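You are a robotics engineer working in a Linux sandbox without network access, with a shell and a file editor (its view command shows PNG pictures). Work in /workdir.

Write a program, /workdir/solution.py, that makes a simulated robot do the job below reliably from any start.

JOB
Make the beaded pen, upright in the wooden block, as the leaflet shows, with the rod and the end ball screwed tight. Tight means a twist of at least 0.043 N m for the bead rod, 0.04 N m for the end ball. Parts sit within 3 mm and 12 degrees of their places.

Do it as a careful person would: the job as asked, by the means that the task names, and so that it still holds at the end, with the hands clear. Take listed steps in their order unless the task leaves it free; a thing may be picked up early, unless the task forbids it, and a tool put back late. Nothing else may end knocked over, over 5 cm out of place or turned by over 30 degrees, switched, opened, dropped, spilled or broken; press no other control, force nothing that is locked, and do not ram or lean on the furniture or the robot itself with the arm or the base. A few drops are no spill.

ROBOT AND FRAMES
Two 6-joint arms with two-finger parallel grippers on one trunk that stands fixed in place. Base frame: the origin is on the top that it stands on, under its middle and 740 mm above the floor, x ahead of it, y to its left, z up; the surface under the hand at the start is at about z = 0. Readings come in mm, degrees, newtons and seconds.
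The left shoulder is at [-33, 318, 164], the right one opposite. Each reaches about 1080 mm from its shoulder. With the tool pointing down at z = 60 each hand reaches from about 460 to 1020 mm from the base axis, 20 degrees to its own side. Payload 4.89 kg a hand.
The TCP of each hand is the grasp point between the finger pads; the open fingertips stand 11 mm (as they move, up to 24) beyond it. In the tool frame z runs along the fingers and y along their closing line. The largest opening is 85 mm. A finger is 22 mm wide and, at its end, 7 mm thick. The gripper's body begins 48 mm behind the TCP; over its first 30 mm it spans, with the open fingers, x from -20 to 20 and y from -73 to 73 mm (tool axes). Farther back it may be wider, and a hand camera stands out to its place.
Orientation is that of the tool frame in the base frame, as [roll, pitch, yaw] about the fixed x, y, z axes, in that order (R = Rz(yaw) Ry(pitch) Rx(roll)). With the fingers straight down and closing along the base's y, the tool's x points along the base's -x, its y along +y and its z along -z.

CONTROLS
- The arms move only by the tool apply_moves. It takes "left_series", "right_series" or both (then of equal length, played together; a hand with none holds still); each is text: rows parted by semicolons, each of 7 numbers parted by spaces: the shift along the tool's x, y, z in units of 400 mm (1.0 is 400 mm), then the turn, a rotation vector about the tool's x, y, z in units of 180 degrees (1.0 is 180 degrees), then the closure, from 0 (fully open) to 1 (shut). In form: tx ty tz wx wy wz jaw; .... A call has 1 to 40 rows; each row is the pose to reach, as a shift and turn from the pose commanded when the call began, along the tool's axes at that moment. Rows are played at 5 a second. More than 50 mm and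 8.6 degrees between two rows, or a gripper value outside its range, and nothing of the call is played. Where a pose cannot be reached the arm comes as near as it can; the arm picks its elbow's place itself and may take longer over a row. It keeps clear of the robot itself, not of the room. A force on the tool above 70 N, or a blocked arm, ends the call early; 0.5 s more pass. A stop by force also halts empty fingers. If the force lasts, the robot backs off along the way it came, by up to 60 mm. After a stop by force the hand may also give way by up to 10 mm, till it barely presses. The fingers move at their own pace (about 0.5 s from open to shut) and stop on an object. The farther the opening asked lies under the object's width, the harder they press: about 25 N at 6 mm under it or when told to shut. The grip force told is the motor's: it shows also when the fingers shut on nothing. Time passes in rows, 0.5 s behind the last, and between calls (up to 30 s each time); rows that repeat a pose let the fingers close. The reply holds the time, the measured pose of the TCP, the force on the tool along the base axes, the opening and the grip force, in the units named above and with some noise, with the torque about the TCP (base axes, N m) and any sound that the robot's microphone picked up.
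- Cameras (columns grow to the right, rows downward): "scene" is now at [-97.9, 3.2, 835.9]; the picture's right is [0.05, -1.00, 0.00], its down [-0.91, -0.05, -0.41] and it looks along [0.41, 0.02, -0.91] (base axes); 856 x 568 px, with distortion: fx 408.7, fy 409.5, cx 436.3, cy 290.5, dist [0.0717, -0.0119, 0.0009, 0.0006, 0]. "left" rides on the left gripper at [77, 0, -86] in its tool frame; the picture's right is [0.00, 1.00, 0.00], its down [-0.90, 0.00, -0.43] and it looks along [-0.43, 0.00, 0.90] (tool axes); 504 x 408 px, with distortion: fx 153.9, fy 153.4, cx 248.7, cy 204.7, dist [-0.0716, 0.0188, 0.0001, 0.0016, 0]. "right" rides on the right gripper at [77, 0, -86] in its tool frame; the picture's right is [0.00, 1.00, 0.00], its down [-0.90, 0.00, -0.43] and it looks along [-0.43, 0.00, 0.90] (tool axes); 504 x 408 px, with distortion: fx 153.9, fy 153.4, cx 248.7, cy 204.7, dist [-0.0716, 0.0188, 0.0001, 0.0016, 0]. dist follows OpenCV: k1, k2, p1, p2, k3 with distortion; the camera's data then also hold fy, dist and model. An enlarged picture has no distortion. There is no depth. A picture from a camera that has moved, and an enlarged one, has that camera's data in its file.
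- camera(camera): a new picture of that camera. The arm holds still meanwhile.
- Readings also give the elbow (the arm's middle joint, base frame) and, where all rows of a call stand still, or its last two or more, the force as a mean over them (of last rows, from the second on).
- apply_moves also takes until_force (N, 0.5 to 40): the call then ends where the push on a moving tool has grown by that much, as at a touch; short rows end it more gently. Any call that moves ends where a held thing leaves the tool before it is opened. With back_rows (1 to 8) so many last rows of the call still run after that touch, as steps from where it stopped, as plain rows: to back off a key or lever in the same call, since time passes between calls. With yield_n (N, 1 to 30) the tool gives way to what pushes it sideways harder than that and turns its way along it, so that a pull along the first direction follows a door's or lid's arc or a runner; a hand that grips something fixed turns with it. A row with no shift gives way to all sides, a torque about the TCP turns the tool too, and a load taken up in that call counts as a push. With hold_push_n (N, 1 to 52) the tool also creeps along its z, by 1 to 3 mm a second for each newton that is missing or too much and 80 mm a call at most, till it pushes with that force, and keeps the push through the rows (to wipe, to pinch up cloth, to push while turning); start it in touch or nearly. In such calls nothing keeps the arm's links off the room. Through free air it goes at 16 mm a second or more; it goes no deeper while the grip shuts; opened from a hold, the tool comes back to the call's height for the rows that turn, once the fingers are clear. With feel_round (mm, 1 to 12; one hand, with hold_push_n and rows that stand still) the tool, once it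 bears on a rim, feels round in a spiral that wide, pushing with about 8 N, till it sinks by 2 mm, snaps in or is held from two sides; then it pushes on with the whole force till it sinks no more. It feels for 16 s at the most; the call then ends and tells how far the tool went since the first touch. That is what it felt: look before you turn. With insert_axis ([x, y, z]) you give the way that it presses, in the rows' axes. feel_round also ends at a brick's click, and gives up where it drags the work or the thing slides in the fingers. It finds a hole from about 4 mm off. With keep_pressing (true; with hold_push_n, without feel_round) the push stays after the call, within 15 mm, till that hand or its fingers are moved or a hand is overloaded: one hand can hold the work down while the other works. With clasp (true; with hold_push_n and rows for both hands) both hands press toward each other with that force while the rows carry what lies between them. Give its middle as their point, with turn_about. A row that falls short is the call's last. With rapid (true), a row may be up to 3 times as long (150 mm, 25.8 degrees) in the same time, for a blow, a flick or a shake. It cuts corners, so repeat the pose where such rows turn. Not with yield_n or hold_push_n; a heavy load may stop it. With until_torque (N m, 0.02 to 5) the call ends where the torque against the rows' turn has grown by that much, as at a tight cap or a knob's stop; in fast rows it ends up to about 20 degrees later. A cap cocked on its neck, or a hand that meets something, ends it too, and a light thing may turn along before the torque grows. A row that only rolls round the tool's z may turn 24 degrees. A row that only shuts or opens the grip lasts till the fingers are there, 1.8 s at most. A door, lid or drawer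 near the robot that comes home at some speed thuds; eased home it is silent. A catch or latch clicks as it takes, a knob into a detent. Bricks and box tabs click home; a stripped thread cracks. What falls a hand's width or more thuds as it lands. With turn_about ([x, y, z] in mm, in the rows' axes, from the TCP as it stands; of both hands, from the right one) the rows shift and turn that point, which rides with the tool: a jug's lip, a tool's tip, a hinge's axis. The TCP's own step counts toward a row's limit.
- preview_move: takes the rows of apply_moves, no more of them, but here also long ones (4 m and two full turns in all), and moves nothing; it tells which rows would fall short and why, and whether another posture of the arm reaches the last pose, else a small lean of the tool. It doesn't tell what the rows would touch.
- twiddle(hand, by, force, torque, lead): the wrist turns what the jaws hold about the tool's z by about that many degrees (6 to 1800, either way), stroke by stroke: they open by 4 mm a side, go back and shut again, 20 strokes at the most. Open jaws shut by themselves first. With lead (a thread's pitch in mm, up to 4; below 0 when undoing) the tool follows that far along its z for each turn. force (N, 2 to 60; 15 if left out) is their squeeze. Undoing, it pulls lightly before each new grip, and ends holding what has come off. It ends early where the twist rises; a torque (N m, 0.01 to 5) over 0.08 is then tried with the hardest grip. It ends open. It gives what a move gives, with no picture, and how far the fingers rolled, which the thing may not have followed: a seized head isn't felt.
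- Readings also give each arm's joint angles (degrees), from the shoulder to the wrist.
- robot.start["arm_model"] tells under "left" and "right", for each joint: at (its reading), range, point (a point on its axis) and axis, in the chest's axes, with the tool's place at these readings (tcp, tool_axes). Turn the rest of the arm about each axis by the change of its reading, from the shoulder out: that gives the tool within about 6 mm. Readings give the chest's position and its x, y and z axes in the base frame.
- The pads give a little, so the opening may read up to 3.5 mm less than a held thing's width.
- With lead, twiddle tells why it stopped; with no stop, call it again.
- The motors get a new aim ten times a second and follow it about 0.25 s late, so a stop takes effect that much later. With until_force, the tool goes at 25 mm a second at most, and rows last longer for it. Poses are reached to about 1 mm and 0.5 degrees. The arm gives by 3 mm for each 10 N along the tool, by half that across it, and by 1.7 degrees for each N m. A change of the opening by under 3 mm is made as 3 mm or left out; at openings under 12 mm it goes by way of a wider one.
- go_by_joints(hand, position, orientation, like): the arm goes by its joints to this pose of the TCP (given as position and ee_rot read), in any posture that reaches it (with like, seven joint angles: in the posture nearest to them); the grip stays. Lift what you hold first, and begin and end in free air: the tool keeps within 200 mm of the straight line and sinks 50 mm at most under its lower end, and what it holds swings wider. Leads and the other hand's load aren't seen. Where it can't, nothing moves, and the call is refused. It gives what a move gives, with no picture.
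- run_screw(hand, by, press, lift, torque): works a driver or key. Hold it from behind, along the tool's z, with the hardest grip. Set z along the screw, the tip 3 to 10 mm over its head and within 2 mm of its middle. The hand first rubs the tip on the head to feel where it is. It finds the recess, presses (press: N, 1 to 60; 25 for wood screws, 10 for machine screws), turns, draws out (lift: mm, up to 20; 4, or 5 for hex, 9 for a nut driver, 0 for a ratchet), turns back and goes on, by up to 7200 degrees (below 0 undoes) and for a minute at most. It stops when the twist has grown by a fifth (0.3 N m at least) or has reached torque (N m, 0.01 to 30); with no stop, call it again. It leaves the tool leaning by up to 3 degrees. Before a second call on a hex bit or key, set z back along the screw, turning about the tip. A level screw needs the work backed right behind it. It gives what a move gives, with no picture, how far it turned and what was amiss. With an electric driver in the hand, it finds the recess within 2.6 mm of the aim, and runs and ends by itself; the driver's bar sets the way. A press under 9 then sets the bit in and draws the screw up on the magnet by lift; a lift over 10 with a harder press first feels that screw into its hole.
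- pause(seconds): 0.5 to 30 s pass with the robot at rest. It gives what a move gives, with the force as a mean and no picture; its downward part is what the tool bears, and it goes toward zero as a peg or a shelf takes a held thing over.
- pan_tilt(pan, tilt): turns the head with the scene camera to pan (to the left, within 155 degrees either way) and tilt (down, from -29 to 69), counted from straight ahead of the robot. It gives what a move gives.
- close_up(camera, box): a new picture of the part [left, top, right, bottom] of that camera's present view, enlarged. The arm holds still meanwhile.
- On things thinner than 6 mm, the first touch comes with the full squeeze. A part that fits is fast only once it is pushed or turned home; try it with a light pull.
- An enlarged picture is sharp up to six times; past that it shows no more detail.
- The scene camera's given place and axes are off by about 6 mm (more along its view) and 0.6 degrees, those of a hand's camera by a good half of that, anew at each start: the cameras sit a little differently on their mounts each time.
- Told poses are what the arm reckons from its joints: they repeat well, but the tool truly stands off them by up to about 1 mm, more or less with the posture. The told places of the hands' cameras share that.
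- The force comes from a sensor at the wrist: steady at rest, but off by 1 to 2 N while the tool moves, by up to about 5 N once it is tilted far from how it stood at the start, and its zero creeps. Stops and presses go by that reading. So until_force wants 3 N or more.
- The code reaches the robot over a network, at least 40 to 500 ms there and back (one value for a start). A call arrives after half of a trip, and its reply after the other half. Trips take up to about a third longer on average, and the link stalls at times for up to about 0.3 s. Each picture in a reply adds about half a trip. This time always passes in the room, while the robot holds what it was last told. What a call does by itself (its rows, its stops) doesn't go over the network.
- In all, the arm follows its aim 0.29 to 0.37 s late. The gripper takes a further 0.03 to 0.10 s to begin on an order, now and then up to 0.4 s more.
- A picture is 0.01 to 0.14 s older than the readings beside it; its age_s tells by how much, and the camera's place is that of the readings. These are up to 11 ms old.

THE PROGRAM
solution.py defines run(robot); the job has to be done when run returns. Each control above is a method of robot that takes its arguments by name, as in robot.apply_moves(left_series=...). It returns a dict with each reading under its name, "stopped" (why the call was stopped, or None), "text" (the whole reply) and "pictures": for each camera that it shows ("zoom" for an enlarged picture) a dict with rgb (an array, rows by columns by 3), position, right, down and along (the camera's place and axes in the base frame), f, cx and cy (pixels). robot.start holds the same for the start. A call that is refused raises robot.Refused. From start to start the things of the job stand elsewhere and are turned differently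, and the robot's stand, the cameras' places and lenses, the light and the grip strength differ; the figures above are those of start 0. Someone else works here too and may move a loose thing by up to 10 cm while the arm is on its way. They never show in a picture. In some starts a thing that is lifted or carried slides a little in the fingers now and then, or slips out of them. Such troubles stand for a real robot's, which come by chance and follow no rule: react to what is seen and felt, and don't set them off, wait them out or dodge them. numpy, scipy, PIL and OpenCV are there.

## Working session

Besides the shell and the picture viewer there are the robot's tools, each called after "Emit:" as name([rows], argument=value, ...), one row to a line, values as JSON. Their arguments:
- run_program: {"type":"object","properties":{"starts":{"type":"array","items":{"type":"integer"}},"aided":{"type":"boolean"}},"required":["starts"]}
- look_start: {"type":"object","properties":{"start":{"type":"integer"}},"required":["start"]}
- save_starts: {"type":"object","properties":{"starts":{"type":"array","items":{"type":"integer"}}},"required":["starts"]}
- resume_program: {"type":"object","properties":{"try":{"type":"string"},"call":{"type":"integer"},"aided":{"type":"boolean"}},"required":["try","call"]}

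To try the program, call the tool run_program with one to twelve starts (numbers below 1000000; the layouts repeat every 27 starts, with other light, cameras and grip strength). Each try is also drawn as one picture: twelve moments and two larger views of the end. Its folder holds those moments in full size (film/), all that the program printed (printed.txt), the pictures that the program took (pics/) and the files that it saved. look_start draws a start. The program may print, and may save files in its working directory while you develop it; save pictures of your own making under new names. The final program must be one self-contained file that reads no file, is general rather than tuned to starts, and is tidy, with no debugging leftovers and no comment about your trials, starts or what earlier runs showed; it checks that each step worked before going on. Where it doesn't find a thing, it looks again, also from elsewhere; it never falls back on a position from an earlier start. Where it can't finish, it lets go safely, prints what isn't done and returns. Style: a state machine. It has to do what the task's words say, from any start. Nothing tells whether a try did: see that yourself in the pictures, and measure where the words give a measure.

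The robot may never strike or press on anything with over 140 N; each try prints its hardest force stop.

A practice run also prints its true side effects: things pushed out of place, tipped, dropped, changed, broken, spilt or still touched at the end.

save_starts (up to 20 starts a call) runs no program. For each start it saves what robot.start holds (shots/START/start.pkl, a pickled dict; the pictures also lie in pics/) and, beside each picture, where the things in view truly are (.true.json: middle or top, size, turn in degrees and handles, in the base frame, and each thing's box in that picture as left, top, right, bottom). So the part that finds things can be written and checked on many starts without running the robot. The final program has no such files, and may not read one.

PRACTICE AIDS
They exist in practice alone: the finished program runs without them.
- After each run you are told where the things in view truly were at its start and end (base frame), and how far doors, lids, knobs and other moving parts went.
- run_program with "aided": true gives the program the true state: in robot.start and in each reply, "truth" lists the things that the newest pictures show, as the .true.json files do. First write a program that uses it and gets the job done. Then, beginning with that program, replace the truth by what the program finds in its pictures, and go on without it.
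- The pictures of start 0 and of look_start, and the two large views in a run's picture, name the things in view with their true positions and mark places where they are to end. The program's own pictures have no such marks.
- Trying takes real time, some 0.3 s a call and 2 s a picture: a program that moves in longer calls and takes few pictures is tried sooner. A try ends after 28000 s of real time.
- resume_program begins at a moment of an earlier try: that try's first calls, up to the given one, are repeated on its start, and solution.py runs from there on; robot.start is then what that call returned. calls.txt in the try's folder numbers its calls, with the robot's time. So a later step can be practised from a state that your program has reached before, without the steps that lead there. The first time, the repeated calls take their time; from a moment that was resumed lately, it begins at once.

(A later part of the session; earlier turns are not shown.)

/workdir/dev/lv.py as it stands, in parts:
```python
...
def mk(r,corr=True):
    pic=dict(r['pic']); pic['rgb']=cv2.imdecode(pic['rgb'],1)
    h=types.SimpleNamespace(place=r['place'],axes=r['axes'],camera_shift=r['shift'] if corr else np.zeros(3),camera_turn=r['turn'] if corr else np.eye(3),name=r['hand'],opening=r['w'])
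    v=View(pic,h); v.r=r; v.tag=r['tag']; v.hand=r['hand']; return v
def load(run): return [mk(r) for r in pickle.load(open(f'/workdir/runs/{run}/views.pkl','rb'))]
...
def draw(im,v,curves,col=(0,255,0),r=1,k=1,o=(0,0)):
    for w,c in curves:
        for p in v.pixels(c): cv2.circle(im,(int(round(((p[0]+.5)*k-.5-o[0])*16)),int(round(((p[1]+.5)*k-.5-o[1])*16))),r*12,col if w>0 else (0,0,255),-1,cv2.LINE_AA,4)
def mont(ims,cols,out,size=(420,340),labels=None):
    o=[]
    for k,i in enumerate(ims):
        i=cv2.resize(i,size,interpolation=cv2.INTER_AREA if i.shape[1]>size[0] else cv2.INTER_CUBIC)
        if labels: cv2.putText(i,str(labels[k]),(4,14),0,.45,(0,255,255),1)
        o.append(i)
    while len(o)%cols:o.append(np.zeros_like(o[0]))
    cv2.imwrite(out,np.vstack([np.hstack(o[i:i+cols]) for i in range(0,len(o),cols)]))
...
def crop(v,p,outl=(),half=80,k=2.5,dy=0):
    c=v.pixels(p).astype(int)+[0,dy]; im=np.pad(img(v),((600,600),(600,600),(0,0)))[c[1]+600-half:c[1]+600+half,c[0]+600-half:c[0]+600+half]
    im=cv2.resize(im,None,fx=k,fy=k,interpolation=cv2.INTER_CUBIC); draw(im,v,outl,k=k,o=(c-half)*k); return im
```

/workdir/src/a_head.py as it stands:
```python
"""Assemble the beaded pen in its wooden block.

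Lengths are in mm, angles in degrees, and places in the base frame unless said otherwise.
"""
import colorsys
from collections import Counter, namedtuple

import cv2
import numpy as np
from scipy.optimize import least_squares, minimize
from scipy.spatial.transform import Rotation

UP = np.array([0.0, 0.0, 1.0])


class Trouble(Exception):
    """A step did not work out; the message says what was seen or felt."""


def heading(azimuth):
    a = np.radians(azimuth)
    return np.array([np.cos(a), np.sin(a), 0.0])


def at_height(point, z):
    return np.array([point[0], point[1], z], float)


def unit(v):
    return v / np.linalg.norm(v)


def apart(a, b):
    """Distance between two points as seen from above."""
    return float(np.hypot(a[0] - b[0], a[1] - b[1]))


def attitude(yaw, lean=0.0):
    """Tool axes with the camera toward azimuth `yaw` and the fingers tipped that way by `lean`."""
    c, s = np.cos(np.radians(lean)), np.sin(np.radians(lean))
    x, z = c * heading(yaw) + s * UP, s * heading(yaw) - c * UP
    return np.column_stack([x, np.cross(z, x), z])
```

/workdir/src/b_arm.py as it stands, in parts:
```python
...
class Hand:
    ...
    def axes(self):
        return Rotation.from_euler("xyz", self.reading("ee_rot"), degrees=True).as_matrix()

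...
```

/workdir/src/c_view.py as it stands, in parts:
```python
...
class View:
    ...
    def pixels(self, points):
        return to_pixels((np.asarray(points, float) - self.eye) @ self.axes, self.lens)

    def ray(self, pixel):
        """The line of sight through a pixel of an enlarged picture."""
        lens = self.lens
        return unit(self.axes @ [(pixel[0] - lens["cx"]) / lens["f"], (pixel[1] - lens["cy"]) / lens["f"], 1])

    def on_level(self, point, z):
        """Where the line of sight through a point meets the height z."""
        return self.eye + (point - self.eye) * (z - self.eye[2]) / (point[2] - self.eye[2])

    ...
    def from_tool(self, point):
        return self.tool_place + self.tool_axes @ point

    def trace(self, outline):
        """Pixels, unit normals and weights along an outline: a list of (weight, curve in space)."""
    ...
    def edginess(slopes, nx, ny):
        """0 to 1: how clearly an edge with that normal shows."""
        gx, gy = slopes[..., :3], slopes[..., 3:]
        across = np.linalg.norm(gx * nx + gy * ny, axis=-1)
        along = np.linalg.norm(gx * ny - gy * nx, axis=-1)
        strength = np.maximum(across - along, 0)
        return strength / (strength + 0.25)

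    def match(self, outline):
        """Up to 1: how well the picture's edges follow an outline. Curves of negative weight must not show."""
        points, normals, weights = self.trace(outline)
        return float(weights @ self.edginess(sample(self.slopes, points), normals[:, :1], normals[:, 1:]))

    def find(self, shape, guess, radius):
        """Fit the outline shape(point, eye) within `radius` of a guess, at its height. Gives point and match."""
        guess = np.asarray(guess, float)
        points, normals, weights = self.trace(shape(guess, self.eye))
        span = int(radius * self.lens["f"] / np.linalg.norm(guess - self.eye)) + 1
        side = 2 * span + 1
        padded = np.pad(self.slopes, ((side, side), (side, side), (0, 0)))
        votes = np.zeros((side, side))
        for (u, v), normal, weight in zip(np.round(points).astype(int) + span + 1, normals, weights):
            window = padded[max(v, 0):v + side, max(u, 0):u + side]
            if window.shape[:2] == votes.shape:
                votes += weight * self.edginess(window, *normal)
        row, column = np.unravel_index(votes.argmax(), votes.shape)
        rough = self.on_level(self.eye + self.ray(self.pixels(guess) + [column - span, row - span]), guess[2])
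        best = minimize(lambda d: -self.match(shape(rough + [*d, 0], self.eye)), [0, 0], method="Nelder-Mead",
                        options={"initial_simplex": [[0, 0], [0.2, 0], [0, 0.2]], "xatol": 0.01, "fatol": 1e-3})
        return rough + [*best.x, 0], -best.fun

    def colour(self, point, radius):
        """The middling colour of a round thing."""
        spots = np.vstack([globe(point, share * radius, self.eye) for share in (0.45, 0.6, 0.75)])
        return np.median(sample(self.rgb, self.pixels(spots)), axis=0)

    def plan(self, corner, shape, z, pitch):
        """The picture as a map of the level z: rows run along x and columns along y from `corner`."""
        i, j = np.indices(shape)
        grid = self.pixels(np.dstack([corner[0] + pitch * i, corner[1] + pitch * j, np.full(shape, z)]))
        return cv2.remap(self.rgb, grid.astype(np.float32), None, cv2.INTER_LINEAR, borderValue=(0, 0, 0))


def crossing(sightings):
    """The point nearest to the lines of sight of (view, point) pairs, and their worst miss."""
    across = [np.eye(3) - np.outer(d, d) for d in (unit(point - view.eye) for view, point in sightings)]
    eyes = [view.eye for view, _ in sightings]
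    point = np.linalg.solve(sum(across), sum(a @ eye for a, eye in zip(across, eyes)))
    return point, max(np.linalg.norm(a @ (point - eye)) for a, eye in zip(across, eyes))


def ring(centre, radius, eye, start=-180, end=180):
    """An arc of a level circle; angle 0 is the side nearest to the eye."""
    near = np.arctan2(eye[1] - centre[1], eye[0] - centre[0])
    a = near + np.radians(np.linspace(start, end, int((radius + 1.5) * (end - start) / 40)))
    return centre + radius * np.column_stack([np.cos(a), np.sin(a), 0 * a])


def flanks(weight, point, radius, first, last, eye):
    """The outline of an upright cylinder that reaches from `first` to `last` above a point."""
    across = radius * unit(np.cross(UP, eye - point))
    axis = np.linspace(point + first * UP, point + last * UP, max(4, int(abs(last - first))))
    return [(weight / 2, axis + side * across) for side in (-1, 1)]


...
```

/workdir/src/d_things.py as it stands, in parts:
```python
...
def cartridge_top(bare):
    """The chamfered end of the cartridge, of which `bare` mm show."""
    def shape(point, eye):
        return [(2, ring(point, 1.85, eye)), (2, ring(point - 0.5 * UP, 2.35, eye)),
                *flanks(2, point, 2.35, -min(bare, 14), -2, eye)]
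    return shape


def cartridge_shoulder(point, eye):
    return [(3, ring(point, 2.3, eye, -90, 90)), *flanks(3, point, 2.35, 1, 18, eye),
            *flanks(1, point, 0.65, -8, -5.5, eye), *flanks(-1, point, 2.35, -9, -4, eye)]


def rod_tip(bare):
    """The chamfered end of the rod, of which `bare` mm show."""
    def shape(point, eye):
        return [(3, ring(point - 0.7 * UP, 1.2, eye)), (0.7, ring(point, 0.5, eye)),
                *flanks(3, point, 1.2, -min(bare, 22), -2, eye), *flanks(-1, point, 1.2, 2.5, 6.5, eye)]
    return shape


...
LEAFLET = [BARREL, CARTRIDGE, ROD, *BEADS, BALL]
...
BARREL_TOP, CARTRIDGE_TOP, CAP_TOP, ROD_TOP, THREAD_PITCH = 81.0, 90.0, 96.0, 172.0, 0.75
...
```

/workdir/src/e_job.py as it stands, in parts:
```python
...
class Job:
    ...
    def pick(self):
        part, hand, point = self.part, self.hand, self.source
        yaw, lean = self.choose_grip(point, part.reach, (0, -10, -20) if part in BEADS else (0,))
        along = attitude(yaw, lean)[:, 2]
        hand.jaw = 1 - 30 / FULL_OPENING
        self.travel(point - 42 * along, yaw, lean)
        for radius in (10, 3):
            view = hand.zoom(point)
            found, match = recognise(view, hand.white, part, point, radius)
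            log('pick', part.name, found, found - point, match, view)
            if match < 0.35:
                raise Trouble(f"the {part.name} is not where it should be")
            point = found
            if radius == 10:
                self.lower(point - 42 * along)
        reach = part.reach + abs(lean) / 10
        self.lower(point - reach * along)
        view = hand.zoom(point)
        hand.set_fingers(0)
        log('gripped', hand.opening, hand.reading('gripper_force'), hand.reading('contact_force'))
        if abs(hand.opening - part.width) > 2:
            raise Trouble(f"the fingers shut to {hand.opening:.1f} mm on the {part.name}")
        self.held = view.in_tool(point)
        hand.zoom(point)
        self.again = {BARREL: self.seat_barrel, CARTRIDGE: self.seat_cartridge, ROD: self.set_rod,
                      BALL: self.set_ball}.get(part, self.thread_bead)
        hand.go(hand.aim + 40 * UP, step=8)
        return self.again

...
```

View /workdir/tmp/a.png

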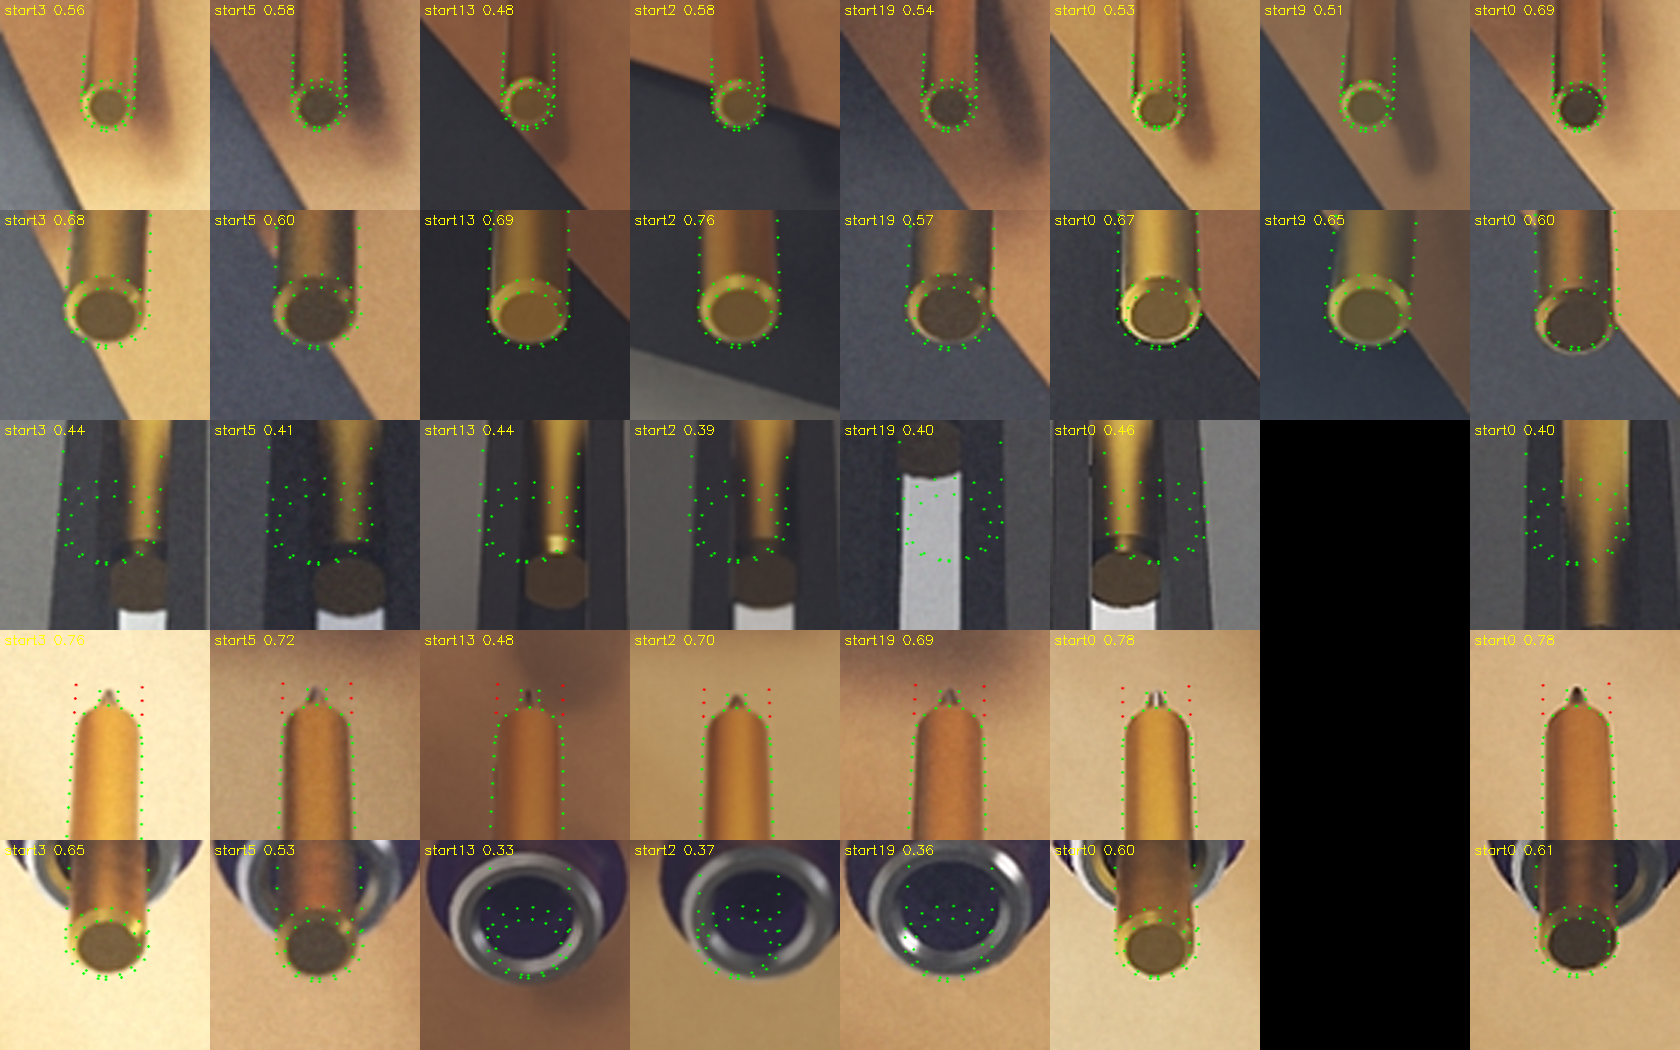

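```bash
cd /workdir && cat > dev/t2.py <<'E'
exec(open('/workdir/dev/lv.py').read())
ims=[]
for run,i in (('031_start13',41),('031_start2',41),('031_start19',41),('031_start19',39),('031_start13',39),('031_start2',39)):
    R=pickle.load(open(f'/workdir/runs/{run}/views.pkl','rb')); v=mk(R[i])
    c=v.on_level(v.eye+v.ray((252,204)),2.2)
    m=v.plan(c[:2]-70,(560,560),2.2,0.25); ims.append(np.ascontiguousarray(np.uint8(m)[...,::-1]))
mont(ims,3,'tmp/a.png',(560,560))
E
python3 dev/t2.py
```

```text
(no output)
```

View /workdir/tmp/a.png

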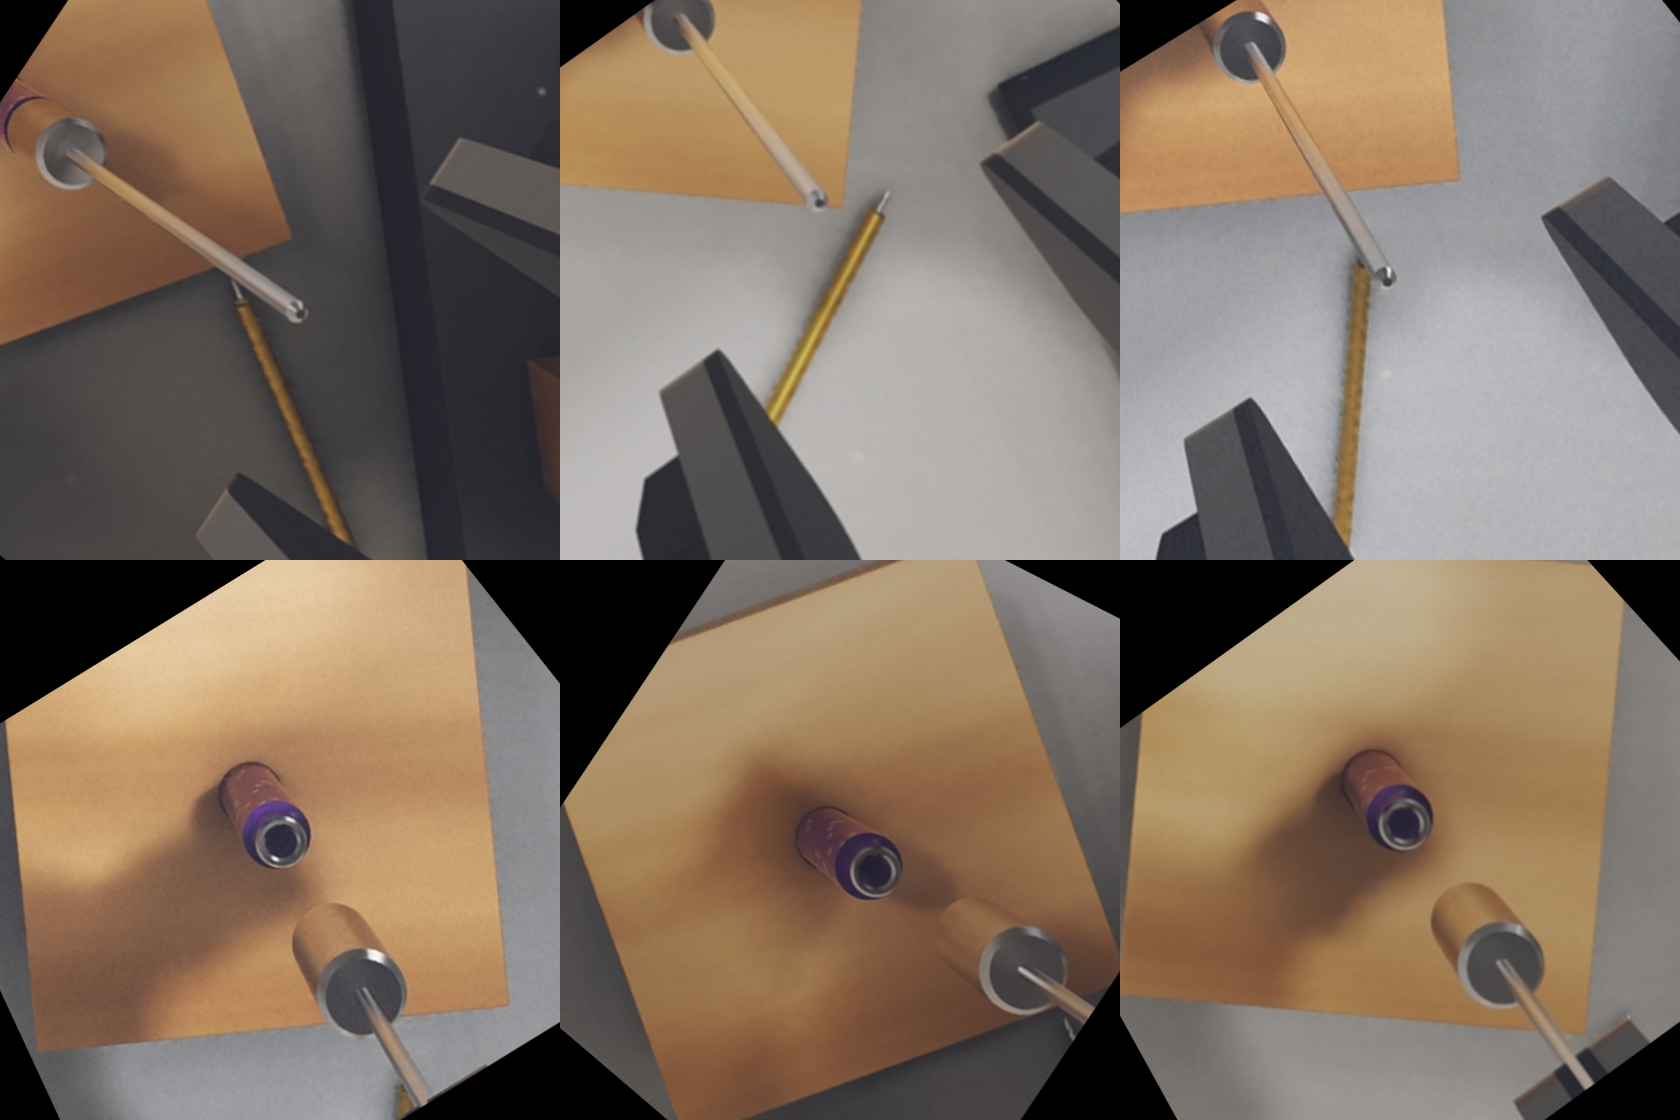

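```bash
cd /workdir && cat > dev/t4.py <<'E'
exec(open('/workdir/dev/lv.py').read())
def A(bare): return rod_tip(bare)
def B(bare):
    def shape(point, eye):
        return [(2, ring(point - 0.7 * UP, 1.2, eye)), (1, ring(point - 0.7 * UP, 1.2, eye,110,250)), (0.7, ring(point, 0.5, eye)),
                *flanks(3, point, 1.2, -min(bare, 10), -1, eye), *flanks(-1.5, point, 1.2, 1.2, 5.5, eye)]
    return shape
def C(bare):
    def shape(point, eye):
        return [(3, ring(point - 0.7 * UP, 1.2, eye)), (0.7, ring(point, 0.5, eye)),
                *flanks(2.5, point, 1.2, -min(bare, 10), -1, eye), *flanks(-1, point, 1.2, 1.2, 5.5, eye),
                *[(-0.4,ring(point+h*UP,0.9,eye,120,240)) for h in (1.6,2.4,3.2,4)]]
    return shape
ims=[];lab=[];M=[]
for run in ('031_start3','031_start5','031_start13','031_start2','031_start19','030_start0','025_start0','023_start16'):
  for i,r in enumerate(pickle.load(open(f'/workdir/runs/{run}/views.pkl','rb'))):
    f=r['finds']
    if f and (171<f[0][0][2]<175 and abs(f[0][0][2]-172.5)>.1 or f[0][0][2]==114):
        v=mk(r); g=f[0][2]+[1,1,0]; free=ROD_TOP-CAP_TOP-sum(b.height for b in LEAFLET[3:max(3,r['step'])])
        o=[v.find(S(free),g,8) for S in (A,B,C)]; M.append([m for _,m in o])
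        d=max(apart(o[0][0],o[k][0]) for k in(1,2))
        if d>0.5:
            im=crop(v,o[1][0],[],half=30,k=3.5); c=v.pixels(o[1][0]).astype(int)
            for (p,m),col in zip(o,((0,0,255),(0,255,0),(255,100,0))): draw(im,v,[(1,ring(p-.7*UP,1.2,v.eye)[::2])],col=col,k=3.5,o=(c-30)*3.5)
            ims.append(im); lab.append(f'{run[9:]} {i} '+' '.join('%.2f'%m for _,m in o))
M=np.array(M); print(len(M),len(ims),np.percentile(M,[0,2,10,50,100],axis=0))
mont(ims,8,'tmp/a.png',(210,210),lab)
E
python3 dev/t4.py
```

```text
170 10 [[0.34 0.29 0.32]
 [0.49 0.46 0.4 ]
 [0.53 0.53 0.5 ]
 [0.64 0.68 0.64]
 [0.79 0.81 0.78]]
```

View /workdir/tmp/a.png

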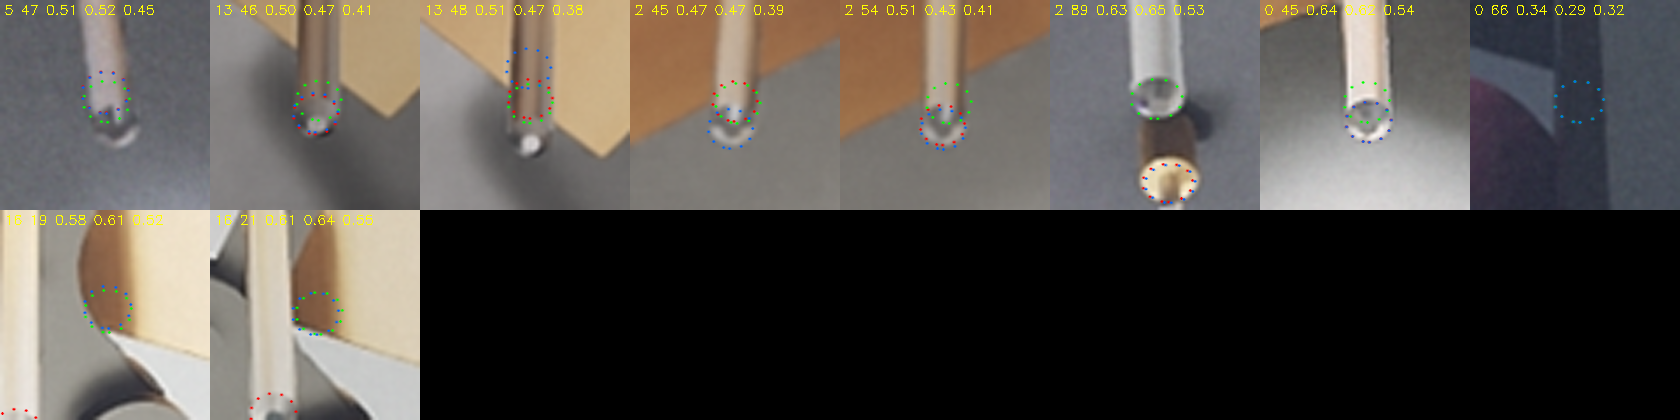

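```bash
cd /workdir && cat > dev/t2.py <<'E'
exec(open('/workdir/dev/lv.py').read())
ims=[];lab=[]
for run in ('031_start3','031_start5','031_start13'):
    R=pickle.load(open(f'/workdir/runs/{run}/views.pkl','rb'))
    for step in (3,4,5,6,8,9):
        ii=[i for i,r in enumerate(R) if ('thread_bead' in r['who']) and r['step']==step]
        v=mk(R[ii[2]]); tip=R[ii[1]]['finds'][0][2]
        sh=rod_tip(5); p,m=v.find(sh,tip,4)
        ims.append(crop(v,p,[(w,c[::3]) for w,c in sh(p,v.eye)],half=70,k=2,dy=-20)); lab.append(f'{run[4:]} {ii[2]} {m:.2f} {apart(p,tip):.1f}')
mont(ims,6,'tmp/a.png',(280,280),lab)
E
python3 dev/t2.py
```

```text
(no output)
```

View /workdir/tmp/a.png

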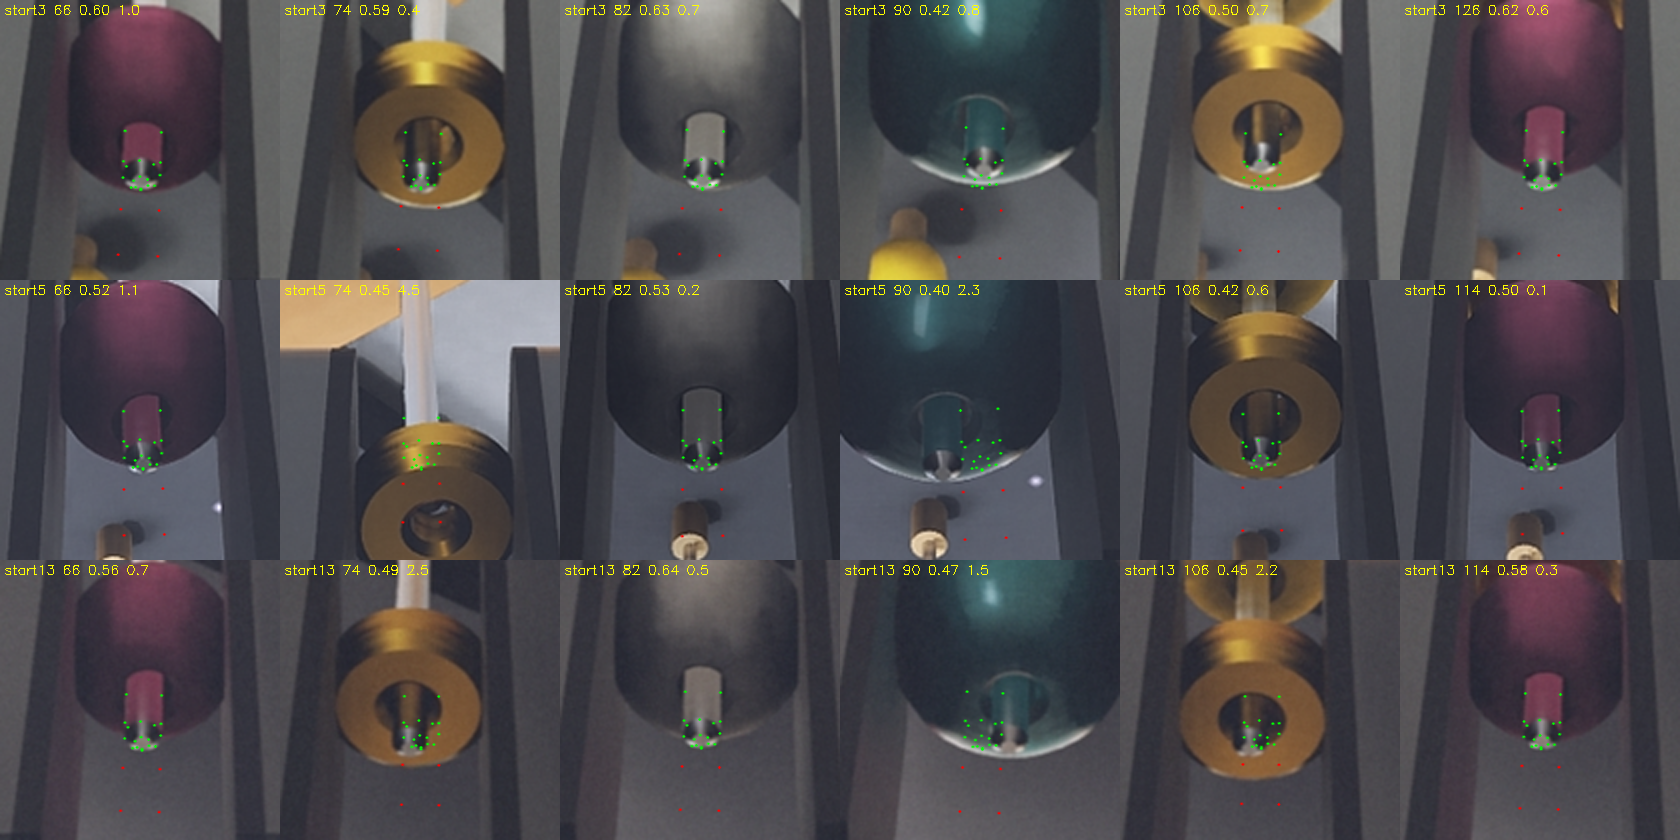

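```bash
cd /workdir && cp -r src tmp/src_031 && python3 - <<'E'
p='src/c_view.py'; s=open(p).read()
a=s.index('    def find(self'); b=s.index('    def colour')
s=s[:a]+'''    def votes(self, shape, guess, spots, slack=0.0):
        """How well a shape would match at, or within `slack` of, each of the spots near a guess."""
        points, normals, weights = self.trace(shape(guess, self.eye))
        shifts = np.round(self.pixels(spots) - self.pixels(guess)).astype(int)
        width, height = np.ptp(shifts, axis=0) + 1
        padded = np.pad(self.slopes, ((height, height), (width, width), (0, 0)))
        tally = np.zeros((height, width))
        corners = np.round(points).astype(int) + shifts.min(axis=0) + [width, height]
        for (u, v), normal, weight in zip(corners, normals, weights):
            window = padded[max(v, 0):max(v + height, 0), max(u, 0):max(u + width, 0)]
            if window.shape[:2] == tally.shape:
                tally += weight * self.edginess(window, *normal)
        tally = maximum_filter(tally, 1 + 2 * round(slack / self.grain(guess)))
        columns, rows = (shifts - shifts.min(axis=0)).T
        return tally[rows, columns]

    def find(self, shape, guess, radius, sideways=None):
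        """Fit the outline shape(point, eye) near a guess, at its height. Gives the point and the match."""
        right, pitch = unit(at_height(self.axes[:, 0], 0)), self.grain(guess)
        spots = guess + box_points(radius, sideways or radius, 0, pitch) @ [np.cross(UP, right), right, UP]
        rough = spots[self.votes(shape, guess, spots).argmax()]
        best = minimize(lambda d: -self.match(shape(rough + [*d, 0], self.eye)), [0, 0], method="Nelder-Mead",
                        options={"initial_simplex": [[0, 0], [0.2, 0], [0, 0.2]], "xatol": 0.01, "fatol": 1e-3})
        return rough + [*best.x, 0], -best.fun

'''+s[b:]
a=s.index('    def ray(self'); b=s.index('    def on_level')
s=s[:a]+'''    def grain(self, point):
        """The size of a pixel at a point."""
        return np.linalg.norm(point - self.eye) / self.lens["f"]

'''+s[b:]
a=s.index('def crossing'); b=s.index('def ring(')
s=s[:a]+'''def box_points(x, y, z, pitch):
    """Points that fill a box with these half sides."""
    sides = [np.arange(-half, half + 1e-6, step) for half, step in ((x, pitch), (y, pitch), (z, 0.5))]
    return np.stack(np.meshgrid(*sides), axis=-1).reshape(-1, 3)


def find_in_all(views, shape, guess, radius, rise):
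    """Where a shape matches in several views at once, up to `rise` above or below the guess, and how well."""
    spots = guess + box_points(radius, radius, rise, 0.2)
    rough = spots[sum(view.votes(shape, guess, spots, slack=0.3) for view in views).argmax()]
    points, matches = zip(*(view.find(shape, rough, 0.6) for view in views))
    sights = [unit(point - view.eye) for point, view in zip(points, views)]
    across = [np.eye(3) - np.outer(sight, sight) for sight in sights]
    crossing = np.linalg.solve(sum(across), sum(a @ view.eye for a, view in zip(across, views)))
    return crossing, float(np.mean(matches))


'''+s[b:]
open(p,'w').write(s)
p='src/a_head.py'; s=open(p).read()
s=s.replace('from scipy.optimize','from scipy.ndimage import maximum_filter\nfrom scipy.optimize')
open(p,'w').write(s)
p='src/d_things.py'; s=open(p).read()
s=s.replace('''        return [(2, ring(point, 1.85, eye)), (2, ring(point - 0.5 * UP, 2.35, eye)),
                *flanks(2, point, 2.35, -min(bare, 14), -2, eye)]''','''        return [(2, ring(point, 1.65, eye)), (2, ring(point - 0.5 * UP, 2.2, eye)),
                *flanks(2, point, 2.2, -min(bare, 14), -2, eye)]''')
s=s.replace('''    return [(3, ring(point, 2.3, eye, -90, 90)), *flanks(3, point, 2.35, 1, 18, eye),
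            *flanks(1, point, 0.65, -8, -5.5, eye), *flanks(-1, point, 2.35, -9, -4, eye)]
''','''    return [(3, ring(point, 2.2, eye, -90, 90)), *flanks(3, point, 2.2, 1, 18, eye),
            *flanks(-1, point, 2.2, -9, -4, eye)]


def pinched_end(radius):
    """The round end of a stick whose sides the fingers hide."""
    def shape(point, eye):
        return [(1, ring(point, radius, eye, -55, 55)), (2, ring(point, radius, eye, 125, 235))]
    return shape
''')
open(p,'w').write(s)
E
cat > dev/t2.py <<'E'
exec(open('/workdir/dev/lv.py').read())
ims=[];lab=[]
runs=('031_start3','031_start5','031_start13','031_start2','031_start19','030_start0','025_start0')
for kind in ('rack','hand','end','btop','bend'):
  for run in runs:
    R=pickle.load(open(f'/workdir/runs/{run}/views.pkl','rb'))
    side=None
    try:
        if kind[:4]=='rack':
            i=[i for i,r in enumerate(R) if 'pick' in r['who'] and r['step']==1][kind=='rack2']; v=mk(R[i]); g=R[i]['finds'][0][0]; sh=cartridge_top(48); rad=10
        else:
            ii=[i for i,r in enumerate(R) if ('seat_barrel' if kind[0]=='b' else 'seat_cartridge') in r['who']]
            i=ii[{'hand':2,'end':1,'btop':2,'bend':1}[kind]]; v=mk(R[i]); rad=8; h=v.r['held'].copy(); h[1]=0; g=v.from_tool(h); side=2.5
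            if kind=='hand': sh=pinched_end(1.7); side=1
            elif kind=='btop': sh=barrel_top; side=1.5
            elif kind=='bend': sh=barrel_shoulder; g=g-54*UP
            else: g=g-71*UP; sh=cartridge_shoulder
    except IndexError: ims.append(np.zeros((10,10,3),np.uint8)); lab.append(''); continue
    p,m=v.find(sh,g,rad,side)
    print(kind,run,i,round(m,2),v.tool_axes.T@(p-g),v.r['held'])
    im=crop(v,p,[(w,c[::2]) for w,c in sh(p,v.eye)],half=70 if kind[0]=='b' else 35,k=1.5 if kind[0]=='b' else 3); ims.append(im); lab.append(f'{run[4:]} {m:.2f}')
mont(ims,7,'tmp/a.png',(210,210),lab)
E
python3 dev/t2.py
```

```text
rack 031_start3 26 0.6 [-1.65 -0.79  0.  ] None
rack 031_start5 26 0.59 [-2.67  0.54 -0.  ] None
rack 031_start13 26 0.47 [-3.71  0.88 -0.01] None
rack 031_start2 26 0.56 [-4.    2.96 -0.01] None
rack 031_start19 26 0.56 [-2.9  -0.15  0.01] None
rack 030_start0 26 0.57 [-4.58 -0.44 -0.02] None
rack 025_start0 26 0.69 [-4.78 -0.23  0.02] None
hand 031_start3 32 0.46 [-0.52 -0.29 -0.  ] [-0.29  0.57 13.73]
hand 031_start5 32 0.67 [-0.51 -0.08  0.  ] [ 0.15 -0.46 13.81]
hand 031_start13 32 0.61 [ 0.37  0.19 -0.  ] [-0.21 -0.68 13.21]
hand 031_start2 32 0.54 [ 0.28  0.27 -0.  ] [ 0.08 -0.52 13.51]
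hand 031_start19 32 0.59 [ 0.16  0.04 -0.  ] [-0.71 -0.09 13.77]
hand 030_start0 32 0.71 [-0.25  0.32  0.  ] [ 0.06  0.42 13.12]
hand 025_start0 32 0.62 [-0.4   0.12  0.  ] [-0.18 -0.38 13.68]
end 031_start3 31 0.83 [2.09 0.03 0.01] [-0.29  0.57 13.73]
end 031_start5 31 0.78 [ 1.79 -0.23 -0.  ] [ 0.15 -0.46 13.81]
end 031_start13 31 0.57 [ 2.8  -0.23 -0.01] [-0.21 -0.68 13.21]
end 031_start2 31 0.77 [ 1.76  0.08 -0.01] [ 0.08 -0.52 13.51]
end 031_start19 31 0.76 [ 2.66  0.01 -0.  ] [-0.71 -0.09 13.77]
end 030_start0 31 0.83 [2.74 0.27 0.01] [ 0.06  0.42 13.12]
end 025_start0 31 0.83 [ 2.38  0.05 -0.  ] [-0.18 -0.38 13.68]
btop 031_start3 23 0.47 [-0.13 -0.03 -0.  ] [ 0.08 -0.17 -0.75]
btop 031_start5 23 0.46 [-0.42  0.02 -0.  ] [ 0.44 -0.5  -0.26]
btop 031_start13 23 0.52 [-0.93  0.38  0.  ] [ 0.17 -0.15  0.25]
btop 031_start2 23 0.44 [ 0.32 -0.01 -0.  ] [ 0.17 -0.09 -0.84]
btop 031_start19 23 0.4 [ 0.21  0.13 -0.  ] [-0.45 -0.47 -0.09]
btop 030_start0 23 0.52 [ 0.31  0.2  -0.  ] [-0.34  0.46 -0.33]
btop 025_start0 23 0.42 [-0.14  0.13  0.  ] [ 0.03  0.71 -0.91]
bend 031_start3 22 0.79 [ 0.28 -0.31  0.  ] [ 0.08 -0.17 -0.75]
bend 031_start5 22 0.7 [ 0.05  0.09 -0.  ] [ 0.44 -0.5  -0.26]
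bend 031_start13 22 0.6 [-0.03 -0.43  0.  ] [ 0.17 -0.15  0.25]
bend 031_start2 22 0.68 [ 0.51  0.28 -0.  ] [ 0.17 -0.09 -0.84]
bend 031_start19 22 0.64 [ 0.24 -0.08 -0.  ] [-0.45 -0.47 -0.09]
bend 030_start0 22 0.81 [ 0.47  0.07 -0.  ] [-0.34  0.46 -0.33]
bend 025_start0 22 0.77 [ 0.01  0.02 -0.  ] [ 0.03  0.71 -0.91]
```

View /workdir/tmp/a.png

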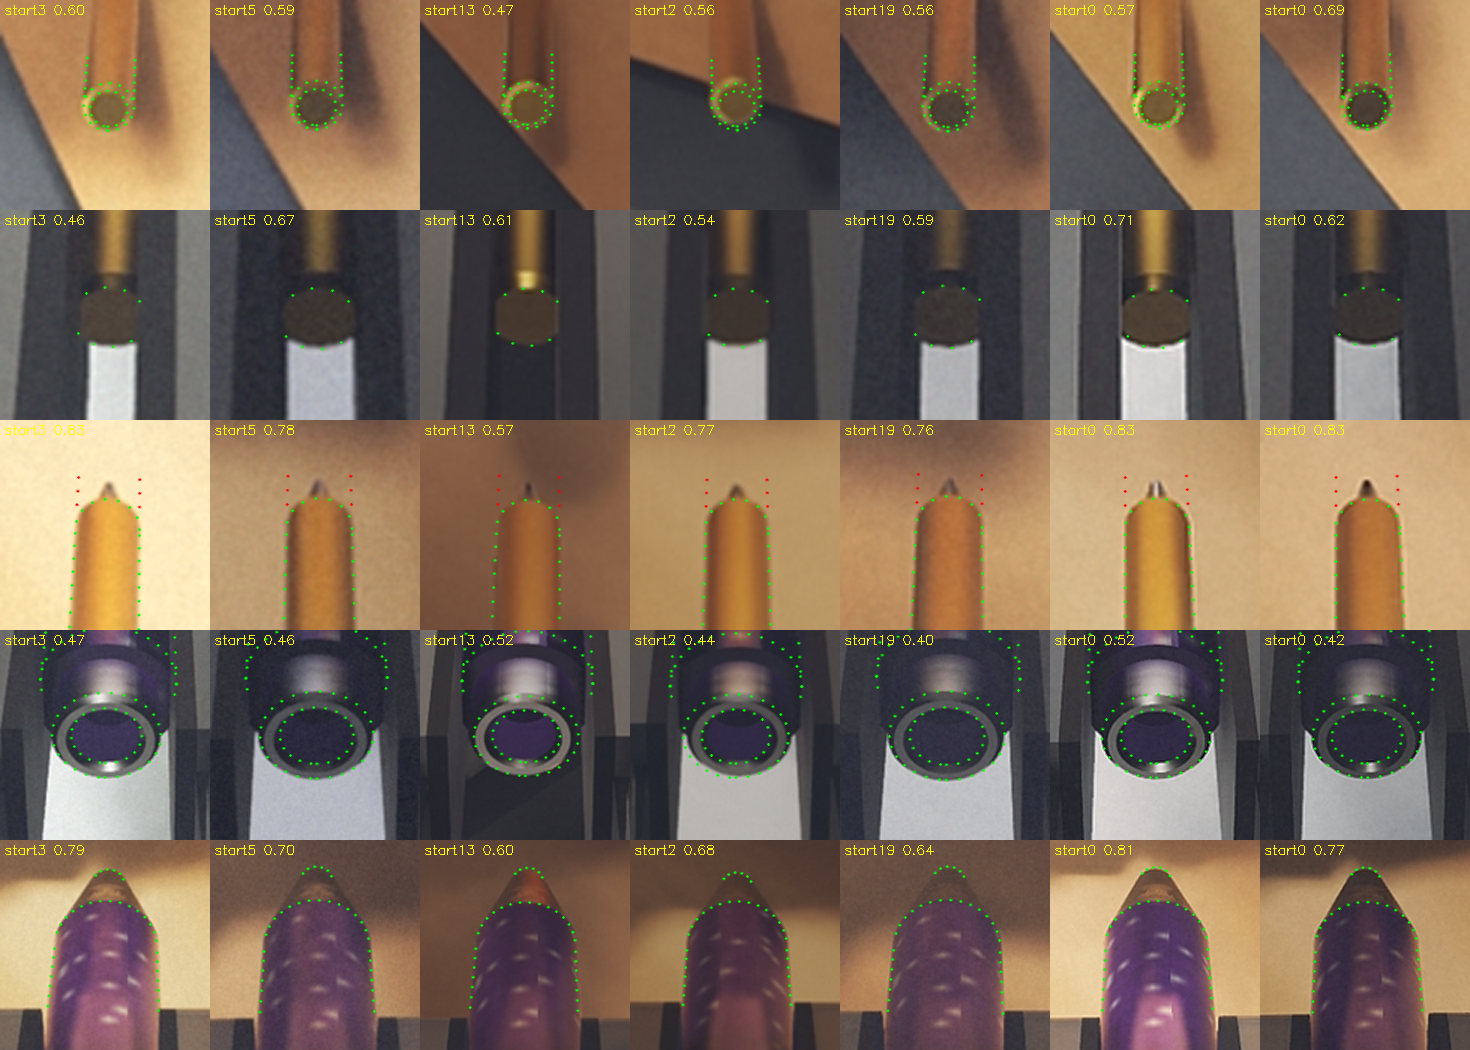

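```bash
cd /workdir && cat > dev/t5.py <<'E'
exec(open('/workdir/dev/lv.py').read())
runs=('031_start3','031_start5','031_start13','031_start2','031_start19','030_start0','025_start0')
D=[]
for run in runs:
    R=pickle.load(open(f'/workdir/runs/{run}/views.pkl','rb'))
    for i in (18,24,30):
        v=mk(R[i]); D.append((v,R[i]['finds'][0][2]))
    v=mk(R[23]); h=v.r['held'].copy(); h[1]=0; D.append((v,v.find(barrel_top,v.from_tool(h),2,1)[0]))
# radial profile of edginess at several depths, after a symmetric refit
def S(p,e): return [(1,ring(p-0.5*UP,4.5,e)),(1,ring(p,4.05,e)),(1,ring(p,3.55,e)),(1,ring(p-.5*UP,3.15,e,100,260))]
P=[v.find(S,p,1) for v,p in D]; print([round(m,2) for _,m in P]); print(np.array([v.tool_axes.T@(q-p) for (v,p),(q,_) in zip(D,P)])[:,:2].T)
rs=np.arange(2.6,5.01,.1); print('r   ',' '.join('%4.1f'%r for r in rs))
for a,b in ((-60,60),(60,120),(120,240)):
  for dz in (0,-.5,-1):
    print(a,dz,' '.join('%4.2f'%np.mean([v.match([(1,ring(q+dz*UP,r,v.eye,a,b))]) for (v,_),(q,_) in zip(D,P)]) for r in rs))
for r in (4.5,6):
  print(r,' '.join('%.1f:%4.2f'%(dz,np.mean([v.match([(1,ring(q-dz*UP,r,v.eye,-70,70))]) for (v,_),(q,_) in zip(D,P)])) for dz in np.arange(3,10,.4)))
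E
python3 dev/t5.py
```

```text
[np.float64(0.75), np.float64(0.77), np.float64(0.71), np.float64(0.58), np.float64(0.64), np.float64(0.64), np.float64(0.61), np.float64(0.64), np.float64(0.69), np.float64(0.67), np.float64(0.65), np.float64(0.67), np.float64(0.7), np.float64(0.67), np.float64(0.58), np.float64(0.62), np.float64(0.65), np.float64(0.67), np.float64(0.61), np.float64(0.6), np.float64(0.68), np.float64(0.74), np.float64(0.72), np.float64(0.61), np.float64(0.59), np.float64(0.65), np.float64(0.66), np.float64(0.53)]
[[-0.37  0.75 -0.53 -1.01 -0.36 -0.19 -0.63 -0.99 -0.27  0.81  0.16 -0.95 -0.22 -0.27 -0.53 -0.54 -0.32 -0.22 -0.7  -1.   -0.26 -0.36 -0.   -0.61 -0.39 -0.32
  -0.4  -0.52]
 [ 0.07  0.03  0.47 -0.01  0.03  0.03 -0.79 -0.12 -0.25  0.03 -0.61 -0.33 -0.01 -0.16 -0.8   0.29  0.04 -0.05 -0.27 -0.14 -0.02 -0.06 -0.05  0.47 -0.07 -0.09
  -0.55  0.03]]
r     2.6  2.7  2.8  2.9  3.0  3.1  3.2  3.3  3.4  3.5  3.6  3.7  3.8  3.9  4.0  4.1  4.2  4.3  4.4  4.5  4.6  4.7  4.8  4.9  5.0
-60 0 0.20 0.29 0.38 0.45 0.50 0.55 0.59 0.61 0.64 0.68 0.69 0.68 0.67 0.66 0.63 0.56 0.45 0.39 0.50 0.59 0.62 0.61 0.57 0.52 0.47
-60 -0.5 0.42 0.48 0.54 0.58 0.62 0.65 0.67 0.68 0.68 0.68 0.66 0.64 0.57 0.54 0.44 0.41 0.49 0.57 0.59 0.58 0.56 0.52 0.46 0.39 0.31
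-60 -1 0.59 0.63 0.65 0.66 0.67 0.67 0.66 0.64 0.60 0.59 0.57 0.49 0.45 0.44 0.46 0.53 0.56 0.56 0.54 0.51 0.45 0.37 0.31 0.26 0.22
60 0 0.43 0.46 0.49 0.52 0.52 0.49 0.51 0.55 0.57 0.58 0.60 0.61 0.65 0.73 0.78 0.79 0.73 0.60 0.71 0.73 0.67 0.62 0.59 0.53 0.47
60 -0.5 0.44 0.49 0.54 0.56 0.57 0.58 0.58 0.57 0.56 0.59 0.62 0.60 0.61 0.71 0.77 0.75 0.70 0.68 0.70 0.73 0.70 0.65 0.57 0.54 0.47
60 -1 0.42 0.50 0.56 0.60 0.61 0.62 0.62 0.59 0.58 0.56 0.59 0.63 0.64 0.68 0.68 0.71 0.73 0.68 0.68 0.69 0.69 0.65 0.59 0.54 0.46
120 0 0.61 0.64 0.66 0.67 0.61 0.48 0.38 0.44 0.55 0.61 0.63 0.62 0.62 0.64 0.70 0.71 0.69 0.66 0.60 0.55 0.52 0.47 0.40 0.34 0.26
120 -0.5 0.54 0.59 0.61 0.62 0.65 0.66 0.64 0.53 0.43 0.42 0.49 0.56 0.60 0.60 0.61 0.62 0.67 0.73 0.72 0.72 0.67 0.60 0.55 0.51 0.46
120 -1 0.34 0.42 0.50 0.57 0.61 0.62 0.63 0.64 0.61 0.54 0.50 0.48 0.47 0.52 0.55 0.57 0.57 0.60 0.64 0.68 0.70 0.71 0.71 0.68 0.62
4.5 3.0:0.21 3.4:0.20 3.8:0.24 4.2:0.32 4.6:0.38 5.0:0.39 5.4:0.35 5.8:0.27 6.2:0.19 6.6:0.16 7.0:0.21 7.4:0.29 7.8:0.32 8.2:0.32 8.6:0.27 9.0:0.26 9.4:0.26 9.8:0.23
6 3.0:0.25 3.4:0.26 3.8:0.30 4.2:0.34 4.6:0.41 5.0:0.46 5.4:0.46 5.8:0.41 6.2:0.38 6.6:0.30 7.0:0.26 7.4:0.26 7.8:0.24 8.2:0.23 8.6:0.22 9.0:0.21 9.4:0.19 9.8:0.16
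```

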